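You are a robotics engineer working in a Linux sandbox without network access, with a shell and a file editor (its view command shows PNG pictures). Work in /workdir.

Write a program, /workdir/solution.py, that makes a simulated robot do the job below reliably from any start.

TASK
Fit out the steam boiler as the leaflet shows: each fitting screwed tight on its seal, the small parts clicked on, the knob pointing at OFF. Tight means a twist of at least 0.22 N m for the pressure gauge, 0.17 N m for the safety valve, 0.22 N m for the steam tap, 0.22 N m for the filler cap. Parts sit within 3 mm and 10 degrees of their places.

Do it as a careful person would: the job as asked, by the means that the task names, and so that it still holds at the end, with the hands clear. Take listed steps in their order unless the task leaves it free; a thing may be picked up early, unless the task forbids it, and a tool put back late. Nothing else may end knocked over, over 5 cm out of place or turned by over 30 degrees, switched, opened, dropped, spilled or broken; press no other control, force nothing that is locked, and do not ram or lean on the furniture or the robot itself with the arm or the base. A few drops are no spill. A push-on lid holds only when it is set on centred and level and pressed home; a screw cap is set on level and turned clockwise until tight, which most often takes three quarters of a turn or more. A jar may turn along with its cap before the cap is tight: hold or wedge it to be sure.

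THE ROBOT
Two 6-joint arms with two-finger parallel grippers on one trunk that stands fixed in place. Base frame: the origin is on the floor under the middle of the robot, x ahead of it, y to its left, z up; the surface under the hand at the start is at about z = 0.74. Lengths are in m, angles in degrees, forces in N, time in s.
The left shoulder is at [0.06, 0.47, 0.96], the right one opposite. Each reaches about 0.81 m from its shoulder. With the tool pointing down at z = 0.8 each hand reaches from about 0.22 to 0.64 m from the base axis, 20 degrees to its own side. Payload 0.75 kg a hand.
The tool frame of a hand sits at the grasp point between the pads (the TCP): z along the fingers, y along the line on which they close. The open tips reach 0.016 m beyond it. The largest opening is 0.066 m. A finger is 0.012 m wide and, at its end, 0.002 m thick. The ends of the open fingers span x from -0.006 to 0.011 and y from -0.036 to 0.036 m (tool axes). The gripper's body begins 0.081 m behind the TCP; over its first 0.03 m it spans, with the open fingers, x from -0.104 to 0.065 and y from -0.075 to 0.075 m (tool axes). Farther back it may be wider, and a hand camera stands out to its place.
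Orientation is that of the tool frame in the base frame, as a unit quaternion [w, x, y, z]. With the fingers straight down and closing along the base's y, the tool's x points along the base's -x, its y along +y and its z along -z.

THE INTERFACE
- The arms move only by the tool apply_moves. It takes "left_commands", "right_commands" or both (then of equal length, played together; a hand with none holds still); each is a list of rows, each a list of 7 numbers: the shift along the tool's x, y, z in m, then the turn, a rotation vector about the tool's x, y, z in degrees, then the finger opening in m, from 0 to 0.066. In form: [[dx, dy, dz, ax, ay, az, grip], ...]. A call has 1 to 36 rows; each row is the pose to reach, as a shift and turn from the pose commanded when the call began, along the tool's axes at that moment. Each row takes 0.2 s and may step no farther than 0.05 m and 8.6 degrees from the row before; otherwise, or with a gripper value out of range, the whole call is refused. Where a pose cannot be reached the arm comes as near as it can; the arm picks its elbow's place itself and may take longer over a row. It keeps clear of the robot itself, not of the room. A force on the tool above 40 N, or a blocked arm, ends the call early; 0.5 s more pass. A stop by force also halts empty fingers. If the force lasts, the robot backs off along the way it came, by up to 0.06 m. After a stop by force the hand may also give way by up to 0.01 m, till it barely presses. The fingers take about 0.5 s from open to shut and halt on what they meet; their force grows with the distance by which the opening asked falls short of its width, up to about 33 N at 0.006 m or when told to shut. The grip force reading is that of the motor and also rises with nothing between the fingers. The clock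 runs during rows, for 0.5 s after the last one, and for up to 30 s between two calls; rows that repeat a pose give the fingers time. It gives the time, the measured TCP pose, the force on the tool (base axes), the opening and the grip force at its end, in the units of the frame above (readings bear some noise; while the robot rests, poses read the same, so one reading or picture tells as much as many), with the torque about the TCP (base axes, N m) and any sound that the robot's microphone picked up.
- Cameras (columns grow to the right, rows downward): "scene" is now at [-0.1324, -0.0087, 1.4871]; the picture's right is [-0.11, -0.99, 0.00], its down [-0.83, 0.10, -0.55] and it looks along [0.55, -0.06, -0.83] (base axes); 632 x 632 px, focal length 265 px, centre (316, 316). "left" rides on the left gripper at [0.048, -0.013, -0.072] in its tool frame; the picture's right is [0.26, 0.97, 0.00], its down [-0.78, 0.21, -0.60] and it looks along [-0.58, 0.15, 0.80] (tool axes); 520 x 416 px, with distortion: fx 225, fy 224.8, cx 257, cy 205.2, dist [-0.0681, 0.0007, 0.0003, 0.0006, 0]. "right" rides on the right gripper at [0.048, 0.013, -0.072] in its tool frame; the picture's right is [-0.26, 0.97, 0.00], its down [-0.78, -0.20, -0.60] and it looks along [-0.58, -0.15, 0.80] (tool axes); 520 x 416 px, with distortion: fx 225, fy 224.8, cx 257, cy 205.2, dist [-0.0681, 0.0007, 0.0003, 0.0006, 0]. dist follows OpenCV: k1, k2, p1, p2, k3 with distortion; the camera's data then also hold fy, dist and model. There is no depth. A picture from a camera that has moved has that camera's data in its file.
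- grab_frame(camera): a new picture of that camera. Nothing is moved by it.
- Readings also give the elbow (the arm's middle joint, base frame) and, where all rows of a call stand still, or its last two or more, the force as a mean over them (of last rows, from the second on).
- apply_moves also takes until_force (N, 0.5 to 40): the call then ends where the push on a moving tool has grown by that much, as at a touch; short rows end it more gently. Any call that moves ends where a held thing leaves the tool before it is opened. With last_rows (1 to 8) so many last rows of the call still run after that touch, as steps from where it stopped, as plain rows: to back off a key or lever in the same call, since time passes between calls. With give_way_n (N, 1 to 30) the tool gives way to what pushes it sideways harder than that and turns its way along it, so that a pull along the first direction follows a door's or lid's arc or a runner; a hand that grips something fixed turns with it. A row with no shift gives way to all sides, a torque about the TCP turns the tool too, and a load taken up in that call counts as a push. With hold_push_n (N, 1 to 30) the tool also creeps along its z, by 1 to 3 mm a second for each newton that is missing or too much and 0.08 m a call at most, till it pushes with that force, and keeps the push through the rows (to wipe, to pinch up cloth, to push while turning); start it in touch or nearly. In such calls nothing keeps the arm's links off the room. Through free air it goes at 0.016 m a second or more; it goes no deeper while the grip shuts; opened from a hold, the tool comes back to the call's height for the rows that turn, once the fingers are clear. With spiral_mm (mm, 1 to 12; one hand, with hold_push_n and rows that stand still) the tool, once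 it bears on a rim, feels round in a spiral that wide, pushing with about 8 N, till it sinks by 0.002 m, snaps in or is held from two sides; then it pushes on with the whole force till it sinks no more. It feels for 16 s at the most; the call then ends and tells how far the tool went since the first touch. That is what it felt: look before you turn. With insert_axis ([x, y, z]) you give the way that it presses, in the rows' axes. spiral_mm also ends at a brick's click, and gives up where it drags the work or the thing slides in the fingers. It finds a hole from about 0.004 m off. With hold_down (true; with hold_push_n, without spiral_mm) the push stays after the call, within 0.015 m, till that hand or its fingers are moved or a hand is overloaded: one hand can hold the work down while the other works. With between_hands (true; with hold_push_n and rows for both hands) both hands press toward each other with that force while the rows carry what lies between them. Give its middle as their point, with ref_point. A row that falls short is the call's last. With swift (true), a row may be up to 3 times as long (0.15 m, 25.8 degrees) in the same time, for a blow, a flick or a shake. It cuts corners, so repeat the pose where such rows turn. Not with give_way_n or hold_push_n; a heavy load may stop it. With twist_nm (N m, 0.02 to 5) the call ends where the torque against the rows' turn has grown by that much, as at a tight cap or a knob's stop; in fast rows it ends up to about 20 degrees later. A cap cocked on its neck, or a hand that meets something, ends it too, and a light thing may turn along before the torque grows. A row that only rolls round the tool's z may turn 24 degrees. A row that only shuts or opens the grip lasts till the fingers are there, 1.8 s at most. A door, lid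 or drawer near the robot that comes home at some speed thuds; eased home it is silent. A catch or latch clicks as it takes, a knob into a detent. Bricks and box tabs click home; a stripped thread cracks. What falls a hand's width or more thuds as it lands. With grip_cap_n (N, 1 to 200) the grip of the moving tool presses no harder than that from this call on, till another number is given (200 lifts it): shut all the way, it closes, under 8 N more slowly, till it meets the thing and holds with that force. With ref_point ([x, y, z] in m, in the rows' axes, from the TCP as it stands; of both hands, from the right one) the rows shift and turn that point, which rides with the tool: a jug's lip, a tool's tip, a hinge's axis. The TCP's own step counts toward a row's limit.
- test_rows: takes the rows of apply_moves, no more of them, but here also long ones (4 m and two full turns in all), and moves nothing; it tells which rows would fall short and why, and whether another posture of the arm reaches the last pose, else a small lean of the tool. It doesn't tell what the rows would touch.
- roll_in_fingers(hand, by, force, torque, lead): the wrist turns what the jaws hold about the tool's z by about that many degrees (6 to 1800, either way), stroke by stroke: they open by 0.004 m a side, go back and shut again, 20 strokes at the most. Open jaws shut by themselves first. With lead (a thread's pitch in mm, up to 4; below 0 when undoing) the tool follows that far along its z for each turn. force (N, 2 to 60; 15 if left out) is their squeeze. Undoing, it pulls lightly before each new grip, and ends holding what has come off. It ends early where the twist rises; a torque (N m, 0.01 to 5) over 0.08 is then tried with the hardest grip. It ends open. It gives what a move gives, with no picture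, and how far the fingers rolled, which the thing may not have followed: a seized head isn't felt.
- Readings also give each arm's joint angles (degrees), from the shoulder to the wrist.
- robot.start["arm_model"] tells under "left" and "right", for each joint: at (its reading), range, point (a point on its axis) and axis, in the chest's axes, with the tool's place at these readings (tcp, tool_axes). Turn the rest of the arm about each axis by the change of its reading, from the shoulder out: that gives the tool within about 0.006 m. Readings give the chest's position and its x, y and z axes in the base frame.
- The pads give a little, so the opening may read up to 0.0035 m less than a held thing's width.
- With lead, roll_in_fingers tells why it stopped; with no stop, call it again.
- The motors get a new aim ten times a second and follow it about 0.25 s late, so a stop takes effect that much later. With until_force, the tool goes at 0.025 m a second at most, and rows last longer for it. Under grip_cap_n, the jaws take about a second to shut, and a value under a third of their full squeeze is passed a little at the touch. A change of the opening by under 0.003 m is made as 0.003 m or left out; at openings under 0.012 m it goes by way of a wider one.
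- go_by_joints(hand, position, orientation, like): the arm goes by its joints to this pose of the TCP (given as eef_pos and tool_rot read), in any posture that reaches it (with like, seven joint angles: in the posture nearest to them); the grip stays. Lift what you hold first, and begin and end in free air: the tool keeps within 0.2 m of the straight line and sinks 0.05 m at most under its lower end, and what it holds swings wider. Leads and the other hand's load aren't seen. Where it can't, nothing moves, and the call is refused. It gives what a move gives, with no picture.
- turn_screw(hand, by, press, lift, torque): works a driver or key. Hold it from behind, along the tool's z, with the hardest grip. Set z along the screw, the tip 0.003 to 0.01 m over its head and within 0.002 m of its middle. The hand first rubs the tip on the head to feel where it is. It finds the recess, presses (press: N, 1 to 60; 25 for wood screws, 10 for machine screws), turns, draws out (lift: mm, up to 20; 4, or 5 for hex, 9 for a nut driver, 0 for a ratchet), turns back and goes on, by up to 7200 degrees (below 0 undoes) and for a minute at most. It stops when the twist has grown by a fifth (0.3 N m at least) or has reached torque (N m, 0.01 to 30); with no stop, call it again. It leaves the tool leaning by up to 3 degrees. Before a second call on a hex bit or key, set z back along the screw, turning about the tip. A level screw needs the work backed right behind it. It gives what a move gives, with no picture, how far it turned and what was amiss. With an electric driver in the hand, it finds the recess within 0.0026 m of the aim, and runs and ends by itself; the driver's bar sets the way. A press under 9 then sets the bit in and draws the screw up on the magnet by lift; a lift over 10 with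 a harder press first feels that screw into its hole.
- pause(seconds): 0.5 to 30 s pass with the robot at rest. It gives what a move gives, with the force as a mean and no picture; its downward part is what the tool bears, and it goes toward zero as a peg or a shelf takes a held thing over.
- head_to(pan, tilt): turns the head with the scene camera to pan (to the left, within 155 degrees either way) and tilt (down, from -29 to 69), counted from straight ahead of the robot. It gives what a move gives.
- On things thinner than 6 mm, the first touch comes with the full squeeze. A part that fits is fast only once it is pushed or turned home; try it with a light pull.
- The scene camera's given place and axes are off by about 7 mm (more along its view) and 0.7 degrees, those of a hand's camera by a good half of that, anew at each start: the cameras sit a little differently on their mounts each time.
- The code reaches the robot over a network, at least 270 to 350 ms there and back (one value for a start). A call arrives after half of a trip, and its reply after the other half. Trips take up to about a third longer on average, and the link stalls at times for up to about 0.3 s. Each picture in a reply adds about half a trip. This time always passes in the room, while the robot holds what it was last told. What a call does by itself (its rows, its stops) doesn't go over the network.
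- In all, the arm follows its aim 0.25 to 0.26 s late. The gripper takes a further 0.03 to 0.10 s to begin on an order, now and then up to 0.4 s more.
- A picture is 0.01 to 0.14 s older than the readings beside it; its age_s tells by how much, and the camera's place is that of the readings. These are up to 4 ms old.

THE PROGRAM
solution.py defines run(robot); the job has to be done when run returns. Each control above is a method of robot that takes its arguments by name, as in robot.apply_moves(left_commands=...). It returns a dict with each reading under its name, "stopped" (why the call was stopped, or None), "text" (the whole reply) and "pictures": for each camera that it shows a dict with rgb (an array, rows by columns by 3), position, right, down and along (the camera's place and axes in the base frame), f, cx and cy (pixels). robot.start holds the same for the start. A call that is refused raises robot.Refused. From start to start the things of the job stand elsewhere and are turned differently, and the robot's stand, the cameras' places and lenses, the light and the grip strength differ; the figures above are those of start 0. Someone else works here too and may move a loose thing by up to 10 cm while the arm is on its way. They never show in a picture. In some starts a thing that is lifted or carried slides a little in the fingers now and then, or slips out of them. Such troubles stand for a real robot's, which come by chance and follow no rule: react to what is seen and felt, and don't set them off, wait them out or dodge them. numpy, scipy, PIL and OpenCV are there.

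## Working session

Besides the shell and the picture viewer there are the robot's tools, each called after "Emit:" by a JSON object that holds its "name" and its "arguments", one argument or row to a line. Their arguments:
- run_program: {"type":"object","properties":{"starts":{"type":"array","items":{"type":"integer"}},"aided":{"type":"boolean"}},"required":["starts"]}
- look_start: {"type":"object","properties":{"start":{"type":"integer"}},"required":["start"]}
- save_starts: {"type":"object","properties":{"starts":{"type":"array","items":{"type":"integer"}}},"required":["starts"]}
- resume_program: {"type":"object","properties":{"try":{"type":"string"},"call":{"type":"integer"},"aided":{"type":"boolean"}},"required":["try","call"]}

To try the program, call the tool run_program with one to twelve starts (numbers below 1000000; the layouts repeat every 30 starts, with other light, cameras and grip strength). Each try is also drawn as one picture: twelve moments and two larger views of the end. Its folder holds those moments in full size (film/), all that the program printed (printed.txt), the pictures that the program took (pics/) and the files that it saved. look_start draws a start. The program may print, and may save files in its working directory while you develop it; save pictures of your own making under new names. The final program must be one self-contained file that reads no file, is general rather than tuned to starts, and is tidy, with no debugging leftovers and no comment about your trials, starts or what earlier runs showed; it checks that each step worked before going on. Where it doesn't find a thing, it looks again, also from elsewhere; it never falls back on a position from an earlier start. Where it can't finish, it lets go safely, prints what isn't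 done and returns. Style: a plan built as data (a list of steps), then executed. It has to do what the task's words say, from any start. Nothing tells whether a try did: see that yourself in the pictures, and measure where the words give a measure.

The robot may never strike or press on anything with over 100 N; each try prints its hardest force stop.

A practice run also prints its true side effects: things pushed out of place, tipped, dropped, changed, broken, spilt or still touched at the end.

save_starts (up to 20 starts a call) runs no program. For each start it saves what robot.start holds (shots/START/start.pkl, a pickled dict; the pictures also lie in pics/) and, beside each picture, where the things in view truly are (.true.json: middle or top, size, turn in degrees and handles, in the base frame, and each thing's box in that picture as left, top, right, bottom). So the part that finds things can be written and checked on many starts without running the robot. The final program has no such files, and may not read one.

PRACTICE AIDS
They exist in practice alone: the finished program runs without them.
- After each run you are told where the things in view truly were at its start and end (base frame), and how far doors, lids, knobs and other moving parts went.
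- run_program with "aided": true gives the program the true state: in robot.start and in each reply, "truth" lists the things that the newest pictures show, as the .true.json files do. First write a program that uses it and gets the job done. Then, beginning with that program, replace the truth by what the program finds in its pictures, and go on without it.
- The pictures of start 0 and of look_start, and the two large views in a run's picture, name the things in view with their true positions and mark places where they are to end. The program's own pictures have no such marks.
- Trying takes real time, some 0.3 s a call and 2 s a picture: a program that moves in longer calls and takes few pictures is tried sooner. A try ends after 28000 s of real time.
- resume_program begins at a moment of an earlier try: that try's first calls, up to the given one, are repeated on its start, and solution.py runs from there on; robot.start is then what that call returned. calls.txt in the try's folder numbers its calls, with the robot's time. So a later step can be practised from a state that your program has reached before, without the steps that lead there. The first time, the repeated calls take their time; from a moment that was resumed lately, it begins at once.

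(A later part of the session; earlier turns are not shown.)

```bash
cd /workdir && wc -l src/*.py && cat src/a_geometry.py src/b_arm.py src/c_space.py
```

```text
   109 src/a_geometry.py
   299 src/b_arm.py
   132 src/c_space.py
   137 src/d_solids.py
   211 src/e_vision.py
   190 src/f_things.py
   340 src/g_world.py
   102 src/h_moves.py
   177 src/i_grasps.py
   308 src/j_hands.py
   254 src/k_mates.py
    25 src/l_plan.py
    15 src/m_run.py
  2299 total
import re
from collections import namedtuple
from contextlib import suppress
from functools import cached_property

import cv2
import numpy as np
from scipy.spatial import ConvexHull
from scipy.spatial.transform import Rotation

# ---------------------------------------------------------------------------- rigid geometry
# Poses are 4x4 matrices, lengths are in metres and angles in degrees.

MM = 0.001
UP = np.array([0.0, 0.0, 1.0])
norm = np.linalg.norm


def unit(v):
    return np.asarray(v, float) / np.maximum(norm(v, axis=-1, keepdims=True), 1e-12)


def ramp(value, low, high):
    return np.clip((value - low) / (high - low), 0, 1)


def turn(vector):
    return Rotation.from_rotvec(np.radians(vector)).as_matrix()


def turn_of(R):
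    return Rotation.from_matrix(R).as_rotvec(degrees=True)


def pose(p=(0, 0, 0), R=None):
    T = np.eye(4)
    T[:3, 3] = p
    if R is not None:
        T[:3, :3] = R
    return T


def identities(shape):
    return np.tile(np.eye(4), shape + (1, 1))


def rot(axis, angle):
    """The turn about the axis 'x', 'y' or 'z'; an array of angles gives an array of poses."""
    i, j = {'x': (1, 2), 'y': (2, 0), 'z': (0, 1)}[axis]
    T = identities(np.shape(angle))
    T[..., i, i] = T[..., j, j] = np.cos(np.radians(angle))
    T[..., j, i] = np.sin(np.radians(angle))
    T[..., i, j] = -T[..., j, i]
    return T


def shift(x=0.0, y=0.0, z=0.0):
    T = identities(np.broadcast(x, y, z).shape)
    T[..., 0, 3], T[..., 1, 3], T[..., 2, 3] = x, y, z
    return T


def above(T, height):
    return shift(z=height) @ T


def inverse(T):
    return np.linalg.inv(T)


def apply(T, points):
    points = np.asarray(points, float)
    if points.ndim == 1:
        return T[..., :3, :3] @ points + T[..., :3, 3]
    return points @ np.swapaxes(T[..., :3, :3], -1, -2) + T[..., None, :3, 3]


def nudge(T, x, centre=None):
    """T shifted by x[:3] and turned by x[3:] about a centre, all in the outer frame."""
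    x = np.asarray(x, float)
    centre = T[:3, 3] if centre is None else centre
    move = identities(x.shape[:-1])
    move[..., :3, :3] = turn(x[..., 3:6])
    move[..., :3, 3] = centre + x[..., :3] - move[..., :3, :3] @ centre
    return move @ T


def gap(A, B):
    """The nudge that takes pose B to pose A."""
    return np.r_[A[:3, 3] - B[:3, 3], turn_of(A[:3, :3] @ B[:3, :3].T)]


def between(A, B, step=0.006, swing=3.0):
    """Poses along the straight way from A to B, both included."""
    x = gap(B, A)
    count = int(max(norm(x[:3]) / step, norm(x[3:]) / swing)) + 2
    return nudge(A, np.linspace(0, 1, count)[:, None] * x)


def wrap(angle, period=360.0):
    return (angle + period / 2) % period - period / 2


def heading(v):
    return np.degrees(np.arctan2(v[..., 1], v[..., 0]))


def angle_between(a, b):
    return np.degrees(np.arccos(np.clip((unit(a) * unit(b)).sum(-1), -1, 1)))


# ---------------------------------------------------------------------------- the arms
# Joints: waist, shoulder, elbow, forearm roll, wrist pitch, wrist roll.

SIDES = ('left', 'right')
SIGN = {'left': 1, 'right': -1}
SHOULDER = {side: np.array([0.06, 0.47 * SIGN[side], 0.96]) for side in SIDES}
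UPPER_ARM, CRANK, FOREARM, HAND = np.hypot(0.3, 0.06), np.degrees(np.arctan2(0.06, 0.3)), 0.3, 0.2
LOWEST = np.array([-110, -70, 27, -160, 15, -168.0])
HIGHEST = np.array([110, 68, 165, 160, 119, 168.0])
STIFFNESS = np.array([120, 200, 400, 58, 200, 20.0])  # N m per radian
STRAIN = 18  # N upward, a reading that the joints' friction does not account for
WIDE = 0.066
TIP = np.array([0.0043, 0.0, 0.016])
RUB_LINES = np.array([0, 0, 0.7, 1.3, 1.9, 2.5, 3, 1.5, 0, -0.7, -1.3, -1.9, -2.5, -3, -3]) * MM


class Trouble(Exception):
    """A step went otherwise than planned."""


class Hopeless(Trouble):
    """A trouble that another try would not mend."""


def forward(side, q):
    """The tool pose at joint angles q."""
    q = np.moveaxis(np.asarray(q, float), -1, 0)
    return (shift(*SHOULDER[side]) @ rot('z', q[0]) @ rot('y', q[1]) @ shift(0.06, 0, 0.3) @ rot('y', q[2])
            @ shift(z=FOREARM) @ rot('z', q[3]) @ rot('y', q[4]) @ rot('z', q[5]) @ shift(z=HAND))


def solve(side, T):
    """The joint angles for tool pose T, with the elbow up and the wrist bent down."""
    wrist = T[..., :3, 3] - HAND * T[..., :3, 2] - SHOULDER[side]
    cosine = ((wrist ** 2).sum(-1) - UPPER_ARM ** 2 - FOREARM ** 2) / (2 * UPPER_ARM * FOREARM)
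    bend = np.arccos(np.clip(cosine, -1, 1))
    pitch = np.arctan2(norm(wrist[..., :2], axis=-1), wrist[..., 2]) \
        - np.arctan2(FOREARM * np.sin(bend), UPPER_ARM + FOREARM * np.cos(bend))
    waist, shoulder, elbow = heading(wrist), np.degrees(pitch) - CRANK, np.degrees(bend) + CRANK
    M = rot('y', -shoulder - elbow) @ rot('z', -waist) @ T
    return np.stack([waist, shoulder, elbow, heading(M[..., :2, 2]), angle_between(M[..., :3, 2], UP),
                     heading(M[..., 2, :2] * [-1, 1])], -1)


def slack(q):
    """Degrees left to the nearest working limit of a joint; negative beyond one."""
    return np.minimum(q - LOWEST, HIGHEST - q).min(-1)


def jacobian(side, q, point):
    """How a point on the tool shifts, and the tool turns, for a degree of each joint."""
    T = forward(side, np.vstack([q, q + 0.01 * np.eye(6)])) @ pose(point)
    return np.stack([gap(moved, T[0]) * 100 for moved in T[1:]], 1)


def nominal_mount(side):
    s = SIGN[side]
    axes = np.array([[0.2572 * s, 0.9663, 0], [-0.7755, 0.2064 * s, -0.5966], [-0.5765, 0.1534 * s, 0.8026]])
    return pose([0.048, -0.013 * s, -0.072], Rotation.from_matrix(axes.T).as_matrix())


def servo_model(q):
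    """How far each joint sags from its aim, and how far friction makes it trail."""
    _, shoulder, elbow, roll, pitch, _ = np.moveaxis(np.radians(q), -1, 0)
    sine, cosine = np.sin(shoulder + elbow), np.cos(shoulder + elbow)
    upper, fore, one = 0.06 * np.cos(shoulder) + 0.3 * np.sin(shoulder), 0.3 * sine, np.ones(np.shape(roll))
    hand = HAND * (sine * np.cos(pitch) + cosine * np.sin(pitch) * np.cos(roll))
    sag = [0 * one, 0.03 + 3.83 * upper + 2.31 * fore + 1.71 * hand, -0.35 + 2.43 * fore + 0.19 * hand,
           -2.7 * HAND * sine * np.sin(pitch) * np.sin(roll), 1.2 * hand, 0 * one]
    friction = [0.12 * one, 0.5 + 1.46 * upper + 1.36 * fore + 0.51 * hand, 0.05 + 1.68 * fore - 1.92 * hand,
                0.2 * one, 0.3 * one, 0.25 * one]
    return np.stack(sag, -1), np.stack(friction, -1)


class Arm:
    """One arm: what it was told, what it reads, and where it truly is."""

    def __init__(self, robot, side, pair):
        self.robot, self.side, self.pair = robot, side, pair
        self.offset = np.zeros(6)
        self.mount, self.stand = nominal_mount(side), np.eye(4)
        self.aim, self.in_step = None, False
        self.lean = np.zeros(6)
        self.grip = self.spread = WIDE
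        self.held = self.grasp = self.in_hand = None
        self.clicks = 0
        self.take_reading(robot.start)

    def take_reading(self, reply):
        w, x, y, z = reply[self.side + '_tool_rot']
        read = pose(reply[self.side + '_eef_pos'], Rotation.from_quat([x, y, z, w]).as_matrix())
        self.read = solve(self.side, read)
        self.width, self.squeeze = reply[self.side + '_gripper_width'], reply[self.side + '_grasp_force']
        self.force, self.torque = (np.array(reply[self.side + name]) for name in ('_contact_force', '_ft_torque'))
        self.stop, self.reply = reply['stopped'] or '', reply
        self.in_step &= not self.stop  # a stop of either arm resets what both were told
        self.clicks += bool(re.search('heard.*(snap|click)', reply['text']))

    def call(self, control, **arguments):
        try:
            reply = getattr(self.robot, control)(**arguments)
        except self.robot.Refused as refusal:
            raise Trouble(f'the {self.side} arm refused a move: {refusal}') from refusal
        for arm in self.pair.values():
            arm.take_reading(reply)

    @property
    def cradling(self):
        return self.held is not None and self.grasp.hold.loose

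    @property
    def q(self):
        return self.read + self.offset

    @property
    def tool(self):
        return self.tool_at(self.q)

    def tool_at(self, q):
        return self.stand @ forward(self.side, q)

    def joints_for(self, T):
        return solve(self.side, inverse(self.stand) @ T)

    def jump(self, q):
        """Goes by the joints through free air, which also makes the commanded pose known."""
        aim = q - self.offset - servo_model(q)[0]
        T = forward(self.side, aim)
        x, y, z, w = Rotation.from_matrix(T[:3, :3]).as_quat()
        like = np.insert(aim * [-SIGN[self.side], 1, 1, -SIGN[self.side], 1, -SIGN[self.side]], 2, 0)
        self.call('go_by_joints', hand=self.side, position=T[:3, 3].tolist(), orientation=[w, x, y, z],
                  like=like.tolist())
        self.aim, self.in_step, self.lean = aim, True, np.zeros(6)

    def command(self, aims, pace=1.0, wait=0, **options):
        """Plays a path of commanded joint angles; pace is the share of the top speed."""
        aims = np.vstack([self.aim, aims])
        T = forward(self.side, aims)
        swing = Rotation.from_matrix(np.swapaxes(T[:-1, :3, :3], 1, 2) @ T[1:, :3, :3]).magnitude()
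        lengths = np.maximum.reduce([norm(np.diff(T[:, :3, 3], axis=0), axis=1) / 0.042, np.degrees(swing) / 7.6,
                                     np.abs(np.diff(aims, axis=0)).max(1) / 10]) / pace
        clock = np.r_[0, np.cumsum(lengths + 1e-9)]
        ticks = np.linspace(0, clock[-1], int(clock[-1]) + 2)[1:]
        aims = np.stack([np.interp(ticks, clock, joint) for joint in aims.T], 1)
        aims = np.vstack([aims, np.tile(aims[-1], (wait, 1))])
        while len(aims):
            steps = inverse(forward(self.side, self.aim)) @ forward(self.side, aims[:36])
            turns = turn_of(steps[:, :3, :3])
            count = 1 + int(np.cumprod(norm(np.diff(turns, axis=0), axis=1) < 8.5).sum())
            rows = np.c_[steps[:, :3, 3], turns, np.full(len(steps), self.grip)][:count]
            lead = self.aim - self.read
            self.call('apply_moves', **{self.side + '_commands': rows.tolist()}, **options)
            if self.cradling and 'left the tool' in self.stop:  # a cradled ring rattles between the pads
                row = re.search(r'row (\d+)', self.stop)
                aims, lean = aims[min(int(row[1]) if row else count, len(aims) - 1):], self.lean
                self.jump(self.q)
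                self.lean = lean
            elif self.stop or 'out of reach' in self.reply['text']:
                self.aim = self.read + (-servo_model(self.q)[0] if self.stop else np.clip(lead, -2, 2))
                self.in_step = False
                return False
            else:
                self.aim, aims = aims[count - 1], aims[count:]
        return True

    def insist(self, went):
        if not went:
            raise Trouble(f'the {self.side} arm was stopped: {self.stop or "out of reach"}')

    def follow(self, path, **options):
        """Leads the joints along a path of true angles, allowing for their sag and friction."""
        path = np.vstack([self.q, path])
        leans = [self.lean]
        for step in np.diff(path, axis=0):
            leans.append(np.clip(leans[-1] + step / 0.2, -1, 1))
        path, leans = np.insert(path, 1, path[0], 0), np.insert(leans, 1, leans[1], 0)
        sag, friction = servo_model(path)
        aims = path - self.offset - sag + 0.85 * friction * leans
        aims += (self.aim - aims[0]) * np.exp(-norm(path - path[0], axis=1, keepdims=True) / 40)
        self.lean = leans[-1]
        return self.command(aims[1:], **options)

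    def slide(self, T, **options):
        """Moves the tool along a straight line."""
        path = self.joints_for(between(self.tool, T)[1:])
        if slack(path).min() < -5:
            raise Trouble('the arm cannot reach that far')
        return self.follow(path, **options)

    def bear(self, T, point, force):
        """Aims at T, and beyond it by as much as makes a point on the tool push straight down with this force."""
        q = self.joints_for(T)
        sag, friction = servo_model(q)
        torques = np.degrees(jacobian(self.side, self.q, point)[:3]).T @ (-UP * force)
        lead = np.degrees(torques / STIFFNESS) + 0.85 * friction * np.eye(6)[1]
        return self.command([q - self.offset - sag + lead], pace=0.15)

    def relax(self):
        """Makes the arm carry just its own weight where it is."""
        self.lean = np.zeros(6)
        self.command([self.read - servo_model(self.q)[0]], pace=0.3)

    def step_to(self, aim, way=1):
        """Takes a small step; a shoulder that is to go that way is first led to where it stops sticking."""
        if way * (aim[1] - self.aim[1]) > 0:
            sag, friction = servo_model(self.q)
            aim[1] += way * max(0, way * (self.read - sag - self.aim)[1] + 0.85 * friction[1])
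            self.lean[1] = way
        self.insist(self.command([aim], wait=1))

    def step_down(self, error, drop, point):
        """Sinks by a step, and takes out most of what a point on the tool is off sideways and in its attitude."""
        aim = self.tool_at(self.aim)
        step = error * [0.6, 0.6, 0, 0.4, 0.4, 0.4] - drop * np.eye(6)[2]
        self.step_to(self.joints_for(nudge(aim, step, apply(aim, point))))

    def inch(self, error, drop, point):
        """A finer step: down or up by the shoulder alone, and sideways by the wrist, which has the least play."""
        rates, step = jacobian(self.side, self.q, point)[:3], np.zeros(6)
        across = error[:2] * 0.9 / max(1, norm(error[:2]) / (2 * MM))
        way = np.sign(drop)
        step[1] = way * max(0, way * np.linalg.solve(rates[:, [1, 3, 4]], np.r_[across, -drop])[0])
        step[3:5] = np.linalg.solve(rates[:2, 3:5], across - rates[:2, 1] * step[1])
        self.step_to(self.aim + np.clip(step, -3, 3), way)

    def twist(self, T):
        """The torque on the hand about the axis of pose T, with the joints' friction in it."""
        return (self.torque + np.cross(self.tool[:3, 3] - T[:3, 3], self.force)) @ T[:3, 2]

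    def error(self, T, point):
        return gap(T @ pose(point), self.tool @ pose(point))

    def home_in(self, T, point, across):
        """Comes down on T till a point on the tool is no farther off sideways than that, or a few steps at that
        height have not got it there."""
        heights = []
        while len(heights) < 18 and np.sum(np.less(heights, 3 * MM)) < 10 and self.force[2] < STRAIN:
            error = self.error(T, point)
            heights.append(-error[2])
            if heights[-1] < MM and norm(error[:2]) < across:
                return
            if heights[-1] > 3 * MM and len(heights) > 4 and heights[-5] - heights[-1] < 1.2 * MM:
                break
            drop = np.clip(0.65 * heights[-1], 0, (6 if heights[-1] > 0.012 else 3.5) * MM) * (heights[-1] > 0.6 * MM)
            (self.step_down if heights[-1] > 4 * MM else self.inch)(error, drop, point)
        if self.error(T, point)[2] < -4 * MM:
            raise Trouble(f'something is in the way of the {self.side} hand')

    def sink(self, T, point, patience=3):
        """Sinks toward T till it is there or bears lightly on something; returns the height left."""
        heights = [-self.error(T, point)[2]]
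        while heights[-1] > 0.5 * MM and self.force[2] < STRAIN \
                and (len(heights) <= patience or heights[-1 - patience] - heights[-1] > 1.5 * MM):
            self.inch(self.error(T, point), 2.5 * MM, point)
            heights.append(-self.error(T, point)[2])
        return heights[-1]

    def ease_up(self, height, point):
        """Lifts a point on the tool straight up, step by step."""
        T = above(self.tool, height)
        for _ in range(10):
            if self.error(T, point)[2] > 0:
                self.inch(self.error(T, point), -3 * MM, point)

    def rub(self, T, point):
        """Rubs a point on the tool to and fro over T, line by line, till it drops; returns T moved to that place.
        The shoulder stays as it is, and so does its light push."""
        along = unit(self.tool[:3, 1] * [1, 1, 0])
        axes, weights = np.array([np.cross(along, UP), along]), np.array([5000] * 3 + [1] * 3)
        moves = (np.linalg.pinv(weights[:, None] * jacobian(self.side, self.q, point) * [1, 0, 1, 1, 1, 1]) * weights)[:, :3]
        first = error = self.error(T, point)
        aim, lag, play = self.aim + moves @ (first[:3] * [1, 1, 0]), 0.0, np.array([2.5, -2.5]) * MM
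        for i, line in enumerate(RUB_LINES):
            wanted = np.array([line, (-1) ** i * 3 * MM])
            self.insist(self.command([aim + moves @ axes.T @ (wanted + [lag, play[i % 2]])], pace=0.06))
            error = self.error(T, point)
            if error[2] - first[2] > 1.6 * MM:
                break
            short = wanted + axes @ error[:3]
            lag, play[i % 2] = np.clip([lag + 0.6 * short[0], play[i % 2] + short[1]], -0.009, 0.009)
        self.insist(self.command([aim - moves @ (error[:3] * [1, 1, 0])], pace=0.1))
        return pose(-error[:3] * [1, 1, 0]) @ T

    def push(self, T, point, hardest, enough=99):
        """Pushes down ever harder, till there is a click or it bears at T with enough force; returns the height
        left."""
        force, clicks, counter = 3, self.clicks, np.zeros(3)
        left = self.sink(T, point)
        while force <= hardest and self.clicks == clicks:
            went = self.bear(pose(counter) @ above(T, left - 0.002), point, force)
            error = self.error(T, point)[:3]
            before, left, counter = left, -error[2], np.clip(counter + error * [0.7, 0.7, 0], -0.005, 0.005)
            if not went or left < -2.5 * MM or left < 2 * MM and before - left < 0.3 * MM and force >= enough:
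                break
            force += 3 * (before - left < 2.5 * MM)
        self.relax()
        return left


# ---------------------------------------------------------------------------- free space

TABLE = 0.74


class Bulk:
    """A box or an upright cylinder in its own frame, for keeping clear of."""

    def __init__(self, T, half, round_=False):
        self.T, self.half, self.round = T, np.asarray(half, float), round_
        self.back, self.radius = inverse(T), norm(half)

    def moved(self, T):
        return Bulk(T @ self.T, self.half, self.round)

    def distance(self, points):
        d = np.abs(points @ self.back[:3, :3].T + self.back[:3, 3])
        if self.round:
            d = np.stack([np.hypot(d[..., 0], d[..., 1]), d[..., 2]], -1)
        d -= self.half[-d.shape[-1]:]
        return norm(np.maximum(d, 0), axis=-1) + np.minimum(d.max(-1), 0)

    def surface(self):
        """Points spread over the outside."""
        heights = np.linspace(-1, 1, int(self.half[2] / 0.006) + 2)
        angles = np.radians(np.arange(0, 360, 30))
        ring = np.c_[np.cos(angles), np.sin(angles)] if self.round else \
            np.array([(1, 1), (1, -1), (-1, 1), (-1, -1)])
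        return apply(self.T, np.array([[x, y, z] for z in heights for x, y in ring]) * self.half)


def post(radius, low, high, at=(0, 0)):
    """A cylinder from sizes in mm."""
    return Bulk(shift(at[0] * MM, at[1] * MM, (low + high) / 2 * MM),
                np.array([radius, radius, (high - low) / 2]) * MM, True)


def slab(x, y, z):
    """A box from its spans in mm."""
    spans = np.array([x, y, z]) * MM
    return Bulk(pose(spans.mean(1)), np.diff(spans)[:, 0] / 2)


def finger_section(z):
    """The spans of a finger at z along the tool: across it, and outward from the half opening (mm)."""
    return [np.interp(z, [-55, 16], ends) for ends in ((-26.4, -0.65), (23.35, 9.17), (7.13, 0), (32.9, 1.93))]


def gripper_balls():
    """Balls (x, y, z, radius in mm) that cover one finger, and those that cover the rest of the hand."""
    finger = []
    for z in (16, 11, 5, -2, -10, -19, -29, -40, -52, -66):
        low, high, inner, outer = finger_section(z)
        high = 29 if z < -45 else high
        finger += [(x, y, z, (16 - z) * 0.04) for x in np.linspace(low, high, 3)
                   for y in ((inner, outer) if z > -15 else (inner, (inner + outer) / 2, outer))]
    body = [(x, y, -97, 19) for x in (-16, 16) for y in np.linspace(-62, 62, 7)]
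    body += [(55, y, -88, 18) for y in (-14, 14)] + [(38, 0, -97, 16)]
    body += [(x, y, z, 14) for x, z in ((-96, -110), (-78, -119), (-50, -118)) for y in (-10, 10)]
    body += [(x, y, z, 5) for x, z in ((-100, -96), (-83, -104), (-65, -112), (-109, -116)) for y in (-20, -7, 7, 20)]
    body += [(0, 0, z, 48) for z in (-145, -180, -215)]
    return np.array(finger) * MM, np.array(body) * MM


FINGER_BALLS, BODY_BALLS = gripper_balls()


def hand_balls(width):
    finger = FINGER_BALLS + [0, width / 2, 0, 0]
    return np.vstack([finger, finger * [1, -1, 1, 1], BODY_BALLS])


def clearance(tools, balls, bulks, enough=0.03):
    """For each tool pose, the least gap between the balls that ride on it and the table or a bulk."""
    tools = tools.reshape(-1, 4, 4)
    points = apply(tools, balls[:, :3])
    points[..., 2] += 2.5 * MM * (balls[:, 2] > 0.004)  # fingertips may come right down on what is below them
    gaps = np.minimum((points[..., 2] - TABLE - balls[:, 3]).min(1), enough)
    coarse = apply(tools, np.array([(0, 0, -0.02), (0, 0, -0.13)]))
    reach = [np.max((norm(balls[:, :3] - (0, 0, z), axis=1) + balls[:, 3])[part], initial=0) + enough
             for z, part in ((-0.02, balls[:, 2] > -0.06), (-0.13, balls[:, 2] <= -0.06))]
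    for bulk in bulks:
        near = (bulk.distance(coarse) < reach).any(1) & (gaps > -0.004)
        if near.any():
            gaps[near] = np.minimum(gaps[near], (bulk.distance(points[near]) - balls[:, 3]).min(1))
    return gaps


def joint_line(a, b):
    count = int(np.max(np.abs(b - a) * [1, 1, 0.8, 0.3, 0.35, 0.2]) / 1.5) + 2
    return np.linspace(a, b, count)


def lifted(arm, q, height):
    """The joint angles that put the tool that much higher, and nearer to the shoulder if need be."""
    T = arm.tool_at(q)
    inward = unit((SHOULDER[arm.side] - T[:3, 3]) * [1, 1, 0])
    options = arm.joints_for(np.array([pose(UP * height + inward * d) @ T for d in np.arange(0, 0.16, 0.005)]))
    return next((option for option in options if slack(option) > -4), q)


def route(arm, start, goal, balls, bulks, margin=0.025):
    """A joint path that keeps a margin, less only where it leaves its start and nears its goal."""
    ends = arm.tool_at(np.array([start, goal]))
    end_gaps = clearance(ends, balls, bulks)

    def line_is_free(a, b):
        T = arm.tool_at(joint_line(a, b))
        wanted = [gap_ - 0.002 + 0.2 * norm(T[:, :3, 3] - end[:3, 3], axis=1) for gap_, end in zip(end_gaps, ends)]
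        return np.all(clearance(T, balls, bulks) >= np.minimum(margin, np.minimum(*wanted)))

    heights = (0, 0.04, 0.08, 0.13, 0.19, 0.26)
    leaving, nearing = ([q if h == 0 else lifted(arm, q, h) for h in heights] for q in (start, goal))
    ways = [[start, leaving[i], nearing[j], goal] for i in range(6) for j in range(6)]
    ways.sort(key=lambda way: sum(len(joint_line(a, b)) for a, b in zip(way, way[1:])))
    rng = np.random.default_rng(0)
    for _ in range(40):
        via = (start + goal) / 2 + rng.normal(size=6) * [20, 12, 15, 20, 15, 20] + [0, -25, 10, 0, 0, 0]
        ways.append([start, leaving[rng.integers(4)], np.clip(via, LOWEST, HIGHEST), nearing[rng.integers(4)], goal])
    checked = {}
    for way in ways:
        for a, b in zip(way, way[1:]):
            key = a.tobytes() + b.tobytes()
            if key not in checked:
                checked[key] = line_is_free(a, b)
            if not checked[key]:
                break
        else:
            return np.vstack([start] + [joint_line(a, b)[1:] for a, b in zip(way, way[1:])])
    return None
```

```bash
cd /workdir && cat src/d_solids.py src/e_vision.py
```

```text
# ---------------------------------------------------------------------------- shapes, as cameras see them

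RED, GREEN, BLUE, BRASS, STEEL, GREY, BLACK, WHITE, PALE, WOOD, VAGUE, HOLE, NOTHING = range(13)


class Solid:
    """A convex body of one material, lofted through rings of corner points."""

    def __init__(self, rings, material):
        a = np.asarray(rings, float)
        b = np.roll(a, -1, 1)
        count, sides = a.shape[:2]
        self.material, self.rings, self.corners = material, a, a.reshape(-1, 3)
        self.centre = self.corners.mean(0)
        self.radius = norm(self.corners - self.centre, axis=1).max()
        caps = [np.cross(a[i], b[i]).sum(0) for i in (0, -1)]
        normals = unit(np.vstack([np.cross(b[1:] - a[:-1], a[1:] - b[:-1]).reshape(-1, 3), caps]))
        on_face = np.vstack([((a[1:] + b[:-1]) / 2).reshape(-1, 3), a[0, 0], a[-1, 0]])
        self.normals = normals * np.sign(((on_face - self.centre) * normals).sum(1))[:, None]
        self.offsets = (self.normals * on_face).sum(1)
        walls = np.arange((count - 1) * sides).reshape(count - 1, sides)
        bands = np.vstack([np.full(sides, walls.size), walls, np.full(sides, walls.size + 1)])
        self.start = np.vstack([a.reshape(-1, 3), a[:-1].reshape(-1, 3)])
        self.end = np.vstack([b.reshape(-1, 3), a[1:].reshape(-1, 3)])
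        self.faces = np.c_[np.r_[bands[:-1].ravel(), walls.ravel()],
                           np.r_[bands[1:].ravel(), np.roll(walls, 1, 1).ravel()]]

    def moved(self, T):
        return Solid(apply(T, self.rings), self.material)

    def hit(self, eye, rays):
        """Distance along each unit ray to this solid, infinite where the ray misses it."""
        slope = rays @ self.normals.T + 1e-12
        t = (self.offsets - self.normals @ eye) / slope
        enter = np.where(slope < 0, t, -np.inf).max(1)
        leave = np.where(slope > 0, t, np.inf).min(1)
        return np.where((enter < leave) & (enter > 0), enter, np.inf)

    def outline(self, eye):
        """Start, end and outward direction of the edges that bound this solid as seen from the eye."""
        front = self.normals @ eye > self.offsets
        edges = front[self.faces[:, 0]] != front[self.faces[:, 1]]
        return self.start[edges], self.end[edges], self.normals[self.faces[edges]].sum(1)


def lathe(material, profile, at=(0, 0), sides=24, phase=0.0, frame=None):
    """A turned solid from (radius, height) pairs in mm; with few sides, a prism."""
    angles = np.radians(phase + np.arange(sides) * 360 / sides)
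    grow = 1 + 3.3 / sides ** 2 if sides > 10 else 1.0
    rings = np.array([np.c_[at[0] + r * grow * np.cos(angles), at[1] + r * grow * np.sin(angles),
                            np.full(sides, z)] for r, z in profile]) * MM
    return Solid(rings if frame is None else apply(frame, rings), material)


def drum(material, radius, low, high, chamfer=0.0, **placing):
    top = [(radius, high - chamfer), (radius - chamfer, high)] if chamfer else [(radius, high)]
    return lathe(material, [(radius, low)] + top, **placing)


def loft(material, *sections):
    """A solid through rectangles, each given as (x span, y span, height) in mm."""
    return Solid(np.array([[(x[0], y[0], z), (x[1], y[0], z), (x[1], y[1], z), (x[0], y[1], z)]
                           for x, y, z in sections]) * MM, material)


def block(material, x, y, z):
    return loft(material, (x, y, z[0]), (x, y, z[1]))


def ring(material, inner, outer, height, pieces=18):
    """The pieces of a flat ring, from sizes in mm."""
    angles = np.linspace(0, 2 * np.pi, pieces + 1)
    spokes = np.c_[np.cos(angles), np.sin(angles), 0 * angles] * (1 + 3.3 / pieces ** 2)
    return [Solid((np.array([inner * a, outer * a, outer * b, inner * b]) + [[[0, 0, 0]], [[0, 0, height]]]) * MM,
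                  material) for a, b in zip(spokes, spokes[1:])]


def within_cone(centres, radii, rays):
    """Which balls each ray from the origin passes through: one row for a ball."""
    along = np.maximum(centres @ rays.T, 0)
    return (centres ** 2).sum(-1)[..., None] - along ** 2 < np.square(radii)[..., None]


class Shape:
    """Solids that move as one."""

    def __init__(self, *solids):
        self.solids = solids
        self.centres = np.array([solid.centre for solid in solids])
        self.radii = np.array([solid.radius for solid in solids])
        self.corners = np.vstack([solid.corners for solid in solids])
        self.centre = (self.corners.min(0) + self.corners.max(0)) / 2
        self.radius = norm(self.corners - self.centre, axis=1).max()

    def squashed(self, across, squash):
        """This shape, which is a ring's, made that much narrower along a direction."""
        spokes = [unit(solid.rings * [1, 1, 0]) for solid in self.solids]
        return Shape(*(Solid(solid.rings + squash * out * (0.5 - (out @ across)[..., None] ** 2), solid.material)
                       for solid, out in zip(self.solids, spokes)))

    @cached_property
    def skin(self):
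        """Points spread evenly over the open faces, with their normals and materials; the length
        of a normal is the point's weight, which makes small patches of a colour count for more."""
        rng, samples = np.random.default_rng(0), []
        hulls = [ConvexHull(solid.corners) for solid in self.solids]
        density = 300 / sum(hull.area for hull in hulls)
        for solid, hull in zip(self.solids, hulls):
            a, b, c = np.moveaxis(solid.corners[hull.simplices], 1, 0)
            areas = np.cumsum(norm(np.cross(b - a, c - a), axis=1)) / 2 * density
            faces = np.searchsorted(areas, np.arange(rng.random(), areas[-1]))
            points = np.einsum('nk,nkd->nd', rng.dirichlet([1, 1, 1], len(faces)), solid.corners[hull.simplices[faces]])
            samples.append(np.c_[points, hull.equations[faces, :3], np.full(len(faces), solid.material)])
        samples = np.vstack(samples)
        outside = samples[:, :3] + 0.02 * MM * samples[:, 3:6]
        buried = np.any([(outside @ solid.normals.T < solid.offsets).all(1) for solid in self.solids], 0)
        samples = samples[~buried & (samples[:, 6] < VAGUE)]
        materials = samples[:, 6].astype(int)
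        return samples[:, :3], samples[:, 3:6] / np.sqrt(np.bincount(materials)[materials, None] + 3), materials


def cast(bodies, rays):
    """Distance and material of what each ray meets first; bodies are (shape, pose in the camera's frame)."""
    distance, material = np.full(len(rays), np.inf), np.full(len(rays), NOTHING)
    for shape, T in bodies:
        near = np.flatnonzero(within_cone(apply(T, shape.centre), shape.radius, rays))
        if not len(near):
            continue
        eye, local = -T[:3, 3] @ T[:3, :3], rays[near] @ T[:3, :3]
        for solid, passes in zip(shape.solids, within_cone(shape.centres - eye, shape.radii, local)):
            if passes.any():
                t, which = solid.hit(eye, local[passes]), near[passes]
                closer = t < distance[which]
                distance[which[closer]], material[which[closer]] = t[closer], solid.material
    return distance, material


# ---------------------------------------------------------------------------- fitting shapes to pictures

TONES = np.array([(1 / 3, 1 / 3, 1 / 3), (1, -1, 0), (0.5, 0.5, -1)])


def material_maps(rgb):
    """For each material, how much each pixel looks like it, from 0 to 255."""
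    r, g, b = cv2.split(cv2.GaussianBlur(rgb.astype(np.float32) / 255, (0, 0), 0.7))
    high, low = np.maximum(np.maximum(r, g), b), np.minimum(np.minimum(r, g), b)
    scale = high + 0.06
    red = ramp((r - g - np.maximum(g - b, 0)) / scale, 0.18, 0.36)
    yellow = (g - b) / (g + 0.03)
    gleam = ramp(g / scale, 0.82, 0.88) * ramp(yellow, 0.08, 0.18) * ramp(r, 0.8, 0.95)
    brass = np.maximum(ramp(yellow, 0.41, 0.55) * (r > 0.9 * g) * (r < 2.2 * g), gleam)
    colourless = ramp((high - low + 0.5 * (r - b)) / scale, 0.42, 0.24)
    brown = ramp((r - b) / scale, 0.15, 0.3) * (1 - red) * (1 - brass) * (r > g)
    level = np.quantile(r[brown > 0.9], 0.5) if (brown > 0.9).any() else 0.5
    level = np.clip(level, 0.38, 0.62)
    grey = colourless * ramp(high, 0.13, 0.24)
    dark = np.maximum(ramp(high, 0.27, 0.17), ramp(high / cv2.blur(scale, (15, 15)), 0.72, 0.52))
    black = np.maximum(colourless * ramp(high, 0.75, 0.45), 0.8 * dark * (1 - brass) * (1 - red))
    maps = {RED: red, GREEN: ramp((g - np.maximum(r, b)) / scale, 0.05, 0.22), BLUE: ramp((b - r) / scale, 0.25, 0.45),
            BRASS: brass, STEEL: grey, GREY: grey, BLACK: black,
            WHITE: colourless * ramp(low, 0.5, 0.72), PALE: colourless * ramp(low / level, 0.7, 0.95),
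            WOOD: brown * ramp(r / level, 1.25, 1.5), VAGUE: 0 * r, HOLE: 0 * r, NOTHING: brown * (1 - black)}
    return np.array([(maps[material] * 255).astype(np.uint8) for material in range(NOTHING + 1)])


class View:
    """One picture and the lens that took it."""

    def __init__(self, picture):
        self.rgb = np.ascontiguousarray(picture['rgb'], np.uint8)
        self.size = np.array(self.rgb.shape[1::-1])
        self.focal = np.array([picture['f'], picture.get('fy', picture['f'])])
        self.middle = np.array([picture['cx'], picture['cy']])
        self.distortion = picture.get('dist', np.zeros(5))
        self.maps = material_maps(self.rgb)

    def project(self, points):
        x, y = np.moveaxis(points[..., :2] / np.maximum(points[..., 2:], 1e-3), -1, 0)
        k1, k2, p1, p2 = self.distortion[:4]
        square = np.minimum(x * x + y * y, 3.6)
        radial = 1 + square * (k1 + k2 * square)
        return np.stack([x * radial + 2 * p1 * x * y + p2 * (square + 2 * x * x),
                         y * radial + 2 * p2 * x * y + p1 * (square + 2 * y * y)], -1) * self.focal + self.middle

    def rays(self, pixels):
        rays = np.c_[(pixels - self.middle) / self.focal, np.ones(len(pixels))]
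        for _ in range(8):
            rays[:, :2] += (pixels - self.project(rays)) / self.focal
        return unit(rays)

    def contains(self, pixels, border=4):
        return ((pixels > border) & (pixels < self.size - 1 - border)).all(-1)

    def cells(self, pixels, cell=1):
        """Row and column indices of the cells that hold these pixels."""
        index = ((np.clip(pixels, 0, self.size - 1) + 0.5) / cell).astype(int)
        return index[..., 1], index[..., 0]

    def likeness(self, materials, pixels):
        return self.maps[(materials, *self.cells(pixels))] / 255


class Backdrop:
    """What the known bodies hide in a view, and which colours they account for."""
    CELL = 4

    def __init__(self, view, bodies):
        columns, rows = -(-view.size // self.CELL)
        pixels = (np.mgrid[:rows, :columns][::-1].reshape(2, -1).T + 0.5) * self.CELL - 0.5
        distance, material = (a.reshape(rows, columns) for a in cast(bodies, view.rays(pixels)))
        self.view, self.distance = view, distance
        colourless = (STEEL, GREY, BLACK, WHITE, PALE)
        self.fresh = np.array([cv2.erode((~np.isin(material, colourless if kind in colourless else kind))
                                         .astype(np.uint8), np.ones((3, 3))) for kind in range(NOTHING + 1)])

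    def evidence(self, points, materials):
        """For points in the camera's frame: whether each would show, and whether its material shows there."""
        pixels = self.view.project(points)
        cells = self.view.cells(pixels, self.CELL)
        shows = self.view.contains(pixels) & (self.distance[cells] > norm(points, axis=-1) * 0.95 - 0.004)
        return shows * self.fresh[(materials, *cells)], self.view.likeness(materials, pixels)

    def overlap(self, shape, poses):
        """How well the shape, at each pose, covers pixels of its own colours: 1 at best, 0 where unseen."""
        points, normals, materials = shape.skin
        points = apply(poses, points)
        facing = np.maximum(-(normals @ np.swapaxes(poses[:, :3, :3], 1, 2) * unit(points)).sum(-1), 0)
        shows, likeness = self.evidence(points, materials)
        return (facing * shows * (likeness - 0.35) / 0.65).sum(1) / (facing.sum(1) + 1e-9)


def search(score, covariance, seeds=None, rounds=8):
    """The parameters that score best near any of the seeds, bred from the best so far in ever smaller steps."""
    rng = np.random.default_rng(0)
    root = np.linalg.cholesky(covariance)
    seeds = np.zeros((1, len(root))) if seeds is None else seeds
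    kept = np.c_[np.zeros(seeds.shape), seeds, score(seeds)]
    for i in range(rounds):
        young = np.resize(kept, (max(160, 3 * len(kept)), kept.shape[1]))
        z, seed = np.split(young[:, :-1], 2, axis=1)
        z += rng.normal(size=z.shape) * (rng.random(z.shape) < 0.6) * 1.2 * 0.7 ** i
        young[:, -1] = score(seed + z @ root.T) - 0.006 * (z ** 2).sum(1)
        kept = np.vstack([kept, young])
        kept = kept[np.argsort(-kept[:, -1])[:max(4, 32 >> i // 2)]]
    z, seed = np.split(kept[0, :-1], 2)
    return seed + root @ z, kept[0, -1]


class Outline:
    """The open outline of a shape in a view, and the picture's edges that lie nearest to it."""

    def __init__(self, view, shape, T, others, reach):
        eye = -T[:3, 3] @ T[:3, :3]
        edges = [solid.outline(eye) for solid in shape.solids]
        inner = np.repeat([solid.material for solid in shape.solids], [len(edge[0]) for edge in edges])
        start, end, outward = (np.vstack(column) for column in zip(*edges))
        start, end, outward = apply(T, start), apply(T, end), outward @ T[:3, :3].T
        lengths = norm(np.cross(unit(start), unit(end)), axis=1) * view.focal[0]
        marks = np.arange(1.0, lengths.sum(), max(2.5, lengths.sum() / 700))
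        i = np.searchsorted(np.cumsum(lengths), marks)
        points = end[i] + ((np.cumsum(lengths)[i] - marks) / lengths[i])[:, None] * (start - end)[i]
        framed = view.contains(view.project(points)) & (points[:, 2] > 0.55 * norm(points[:, :2], axis=1))
        points, i = points[framed], i[framed]
        side = unit(np.cross(points, (end - start)[i]))
        side *= np.sign((side * outward[i]).sum(1) + 1e-12)[:, None] / view.focal[0]
        rays = np.vstack([unit(unit(points) + k * side) for k in (-1.5, 0.3, 1.5)])
        distance, material = (a.reshape(3, -1) for a in cast([(shape, T)] + others, rays))
        depth = norm(points, axis=1)
        alone = (material[1] == material[2]) | (material[1] == VAGUE)
        open_ = (material[0] == inner[i]) & (material[2] != inner[i]) & alone \
            & (distance[1] > depth - 0.0015) & (distance[2] > depth - 0.006)
        self.points, self.count = points[open_], open_.sum()
        if self.count:
            self.match(view, unit(end - start)[i][open_], side[open_], inner[i][open_], material[2][open_], reach)

    def match(self, view, tangent, side, inner, outer, reach):
        pixels = view.project(self.points)
        along = unit(view.project(self.points + 1e-4 * tangent) - pixels)
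        across = along[:, ::-1] * [1, -1]
        across *= np.sign(((view.project(self.points + 0.02 * side) - pixels) * across).sum(1))[:, None]
        steps = np.arange(-reach - 2, reach + 2.01, 0.5)
        line = pixels[:, None] + steps[:, None] * across[:, None]
        tones = sum(cv2.remap(view.rgb, (line + k * along[:, None]).astype(np.float32), None, cv2.INTER_CUBIC,
                              borderMode=cv2.BORDER_REPLICATE) / 765 for k in (-0.8, 0, 0.8)) @ TONES.T
        slope = norm(tones[:, 2:] - tones[:, :-2], axis=2)
        before, here, after = slope[:, 2:-4], slope[:, 3:-3], slope[:, 4:-2]
        fall = [maps[:, :-8] - maps[:, 8:] for maps in (view.likeness(m[:, None], line) for m in (inner, outer))]
        contrast = np.clip(np.maximum(fall[0], 0.5 * (fall[0] - fall[1])) + 0.5 * (inner == VAGUE)[:, None], 0, 1)
        merit = here / (here + 0.08) * (0.4 + 0.6 * contrast) * np.exp(-0.5 * (steps[4:-4] / (0.8 * reach)) ** 2)
        merit *= (here >= before) & (here > after)
        best = np.arange(self.count), merit.argmax(1)
        a, b, c = before[best], here[best], after[best]
        self.offset = steps[4:-4][best[1]] + 0.25 * np.clip((a - c) / (a - 2 * b + c - 1e-9), -2, 2)
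        self.weight = (merit[best] > 0) * b ** 2 / (b ** 2 + 0.04 ** 2) * (0.4 + 0.6 * contrast[best])
        moves = [np.broadcast_to(axis, self.points.shape) for axis in np.eye(3)]
        moves += [np.radians(np.cross(axis, self.points)) for axis in np.eye(3)]
        self.rates = np.stack([((view.project(self.points + 1e-6 * move) - pixels) * across).sum(1) * 1e6
                               for move in moves], 1)

    @property
    def support(self):
        """How many points of the outline lie on an edge of the right colours."""
        return (self.weight * np.exp(-(self.offset / 1.2) ** 2)).sum() if self.count else 0.0


VIEW_DOUBT = np.diag([0.15 * MM] * 3 + [0.07] * 3) ** 2


def fit(targets, covariance, x=None, reaches=(6, 5, 4, 3, 2, 2)):
    """Moves parameters till outlines lie on edges. A target is (view, shape, place, other bodies), where
    place(x) is the shape's pose in that view. Returns the parameters, their covariance and the outlines."""
    prior = np.linalg.inv(covariance)
    x = np.zeros(len(prior)) if x is None else x
    probe = np.sqrt(np.diag(covariance)) * 1e-3
    for reach in reaches:
        outlines, terms = [], []
        for view, shape, place, others in targets:
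            poses = place(np.vstack([x, x + np.diag(probe)]))
            outlines.append(Outline(view, shape, poses[0], others, reach))
            if outlines[-1].count > 5:
                moves = poses[1:] @ inverse(poses[0])
                terms.append((outlines[-1], np.c_[moves[:, :3, 3], turn_of(moves[:, :3, :3])].T / probe))
        twists = [np.zeros(6) for _ in terms]
        for width in (0.8, 0.5, 0.35, 0.3):
            information, pull, sums = prior.copy(), -prior @ x, []
            for (outline, chain), twist in zip(terms, twists):
                weight = outline.weight / (1 + ((outline.rates @ twist - outline.offset) / (width * reach)) ** 2) ** 2
                H, g = outline.rates.T @ (weight[:, None] * outline.rates), outline.rates.T @ (weight * outline.offset)
                soften = np.linalg.inv(np.eye(6) + H @ VIEW_DOUBT)
                sums.append((soften @ H, soften @ g))
                information += chain.T @ sums[-1][0] @ chain
                pull += chain.T @ sums[-1][1]
            step = np.linalg.solve(information, pull)
            twists = [chain @ step + VIEW_DOUBT @ (g - H @ chain @ step) for (_, chain), (H, g) in zip(terms, sums)]
        x = x + step
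    return x, np.linalg.inv(information), outlines


def agreement(outlines):
    """The share of the outlines that the pictures bear out."""
    return sum(outline.support for outline in outlines) / (sum(outline.count for outline in outlines) + 10)


def vary(T, centre, x):
    """T turned about its own z by x[6], then nudged by x[:6] about a centre given in its own frame."""
    return nudge(T, x[..., :6], apply(T, centre)) @ rot('z', x[..., 6])
```

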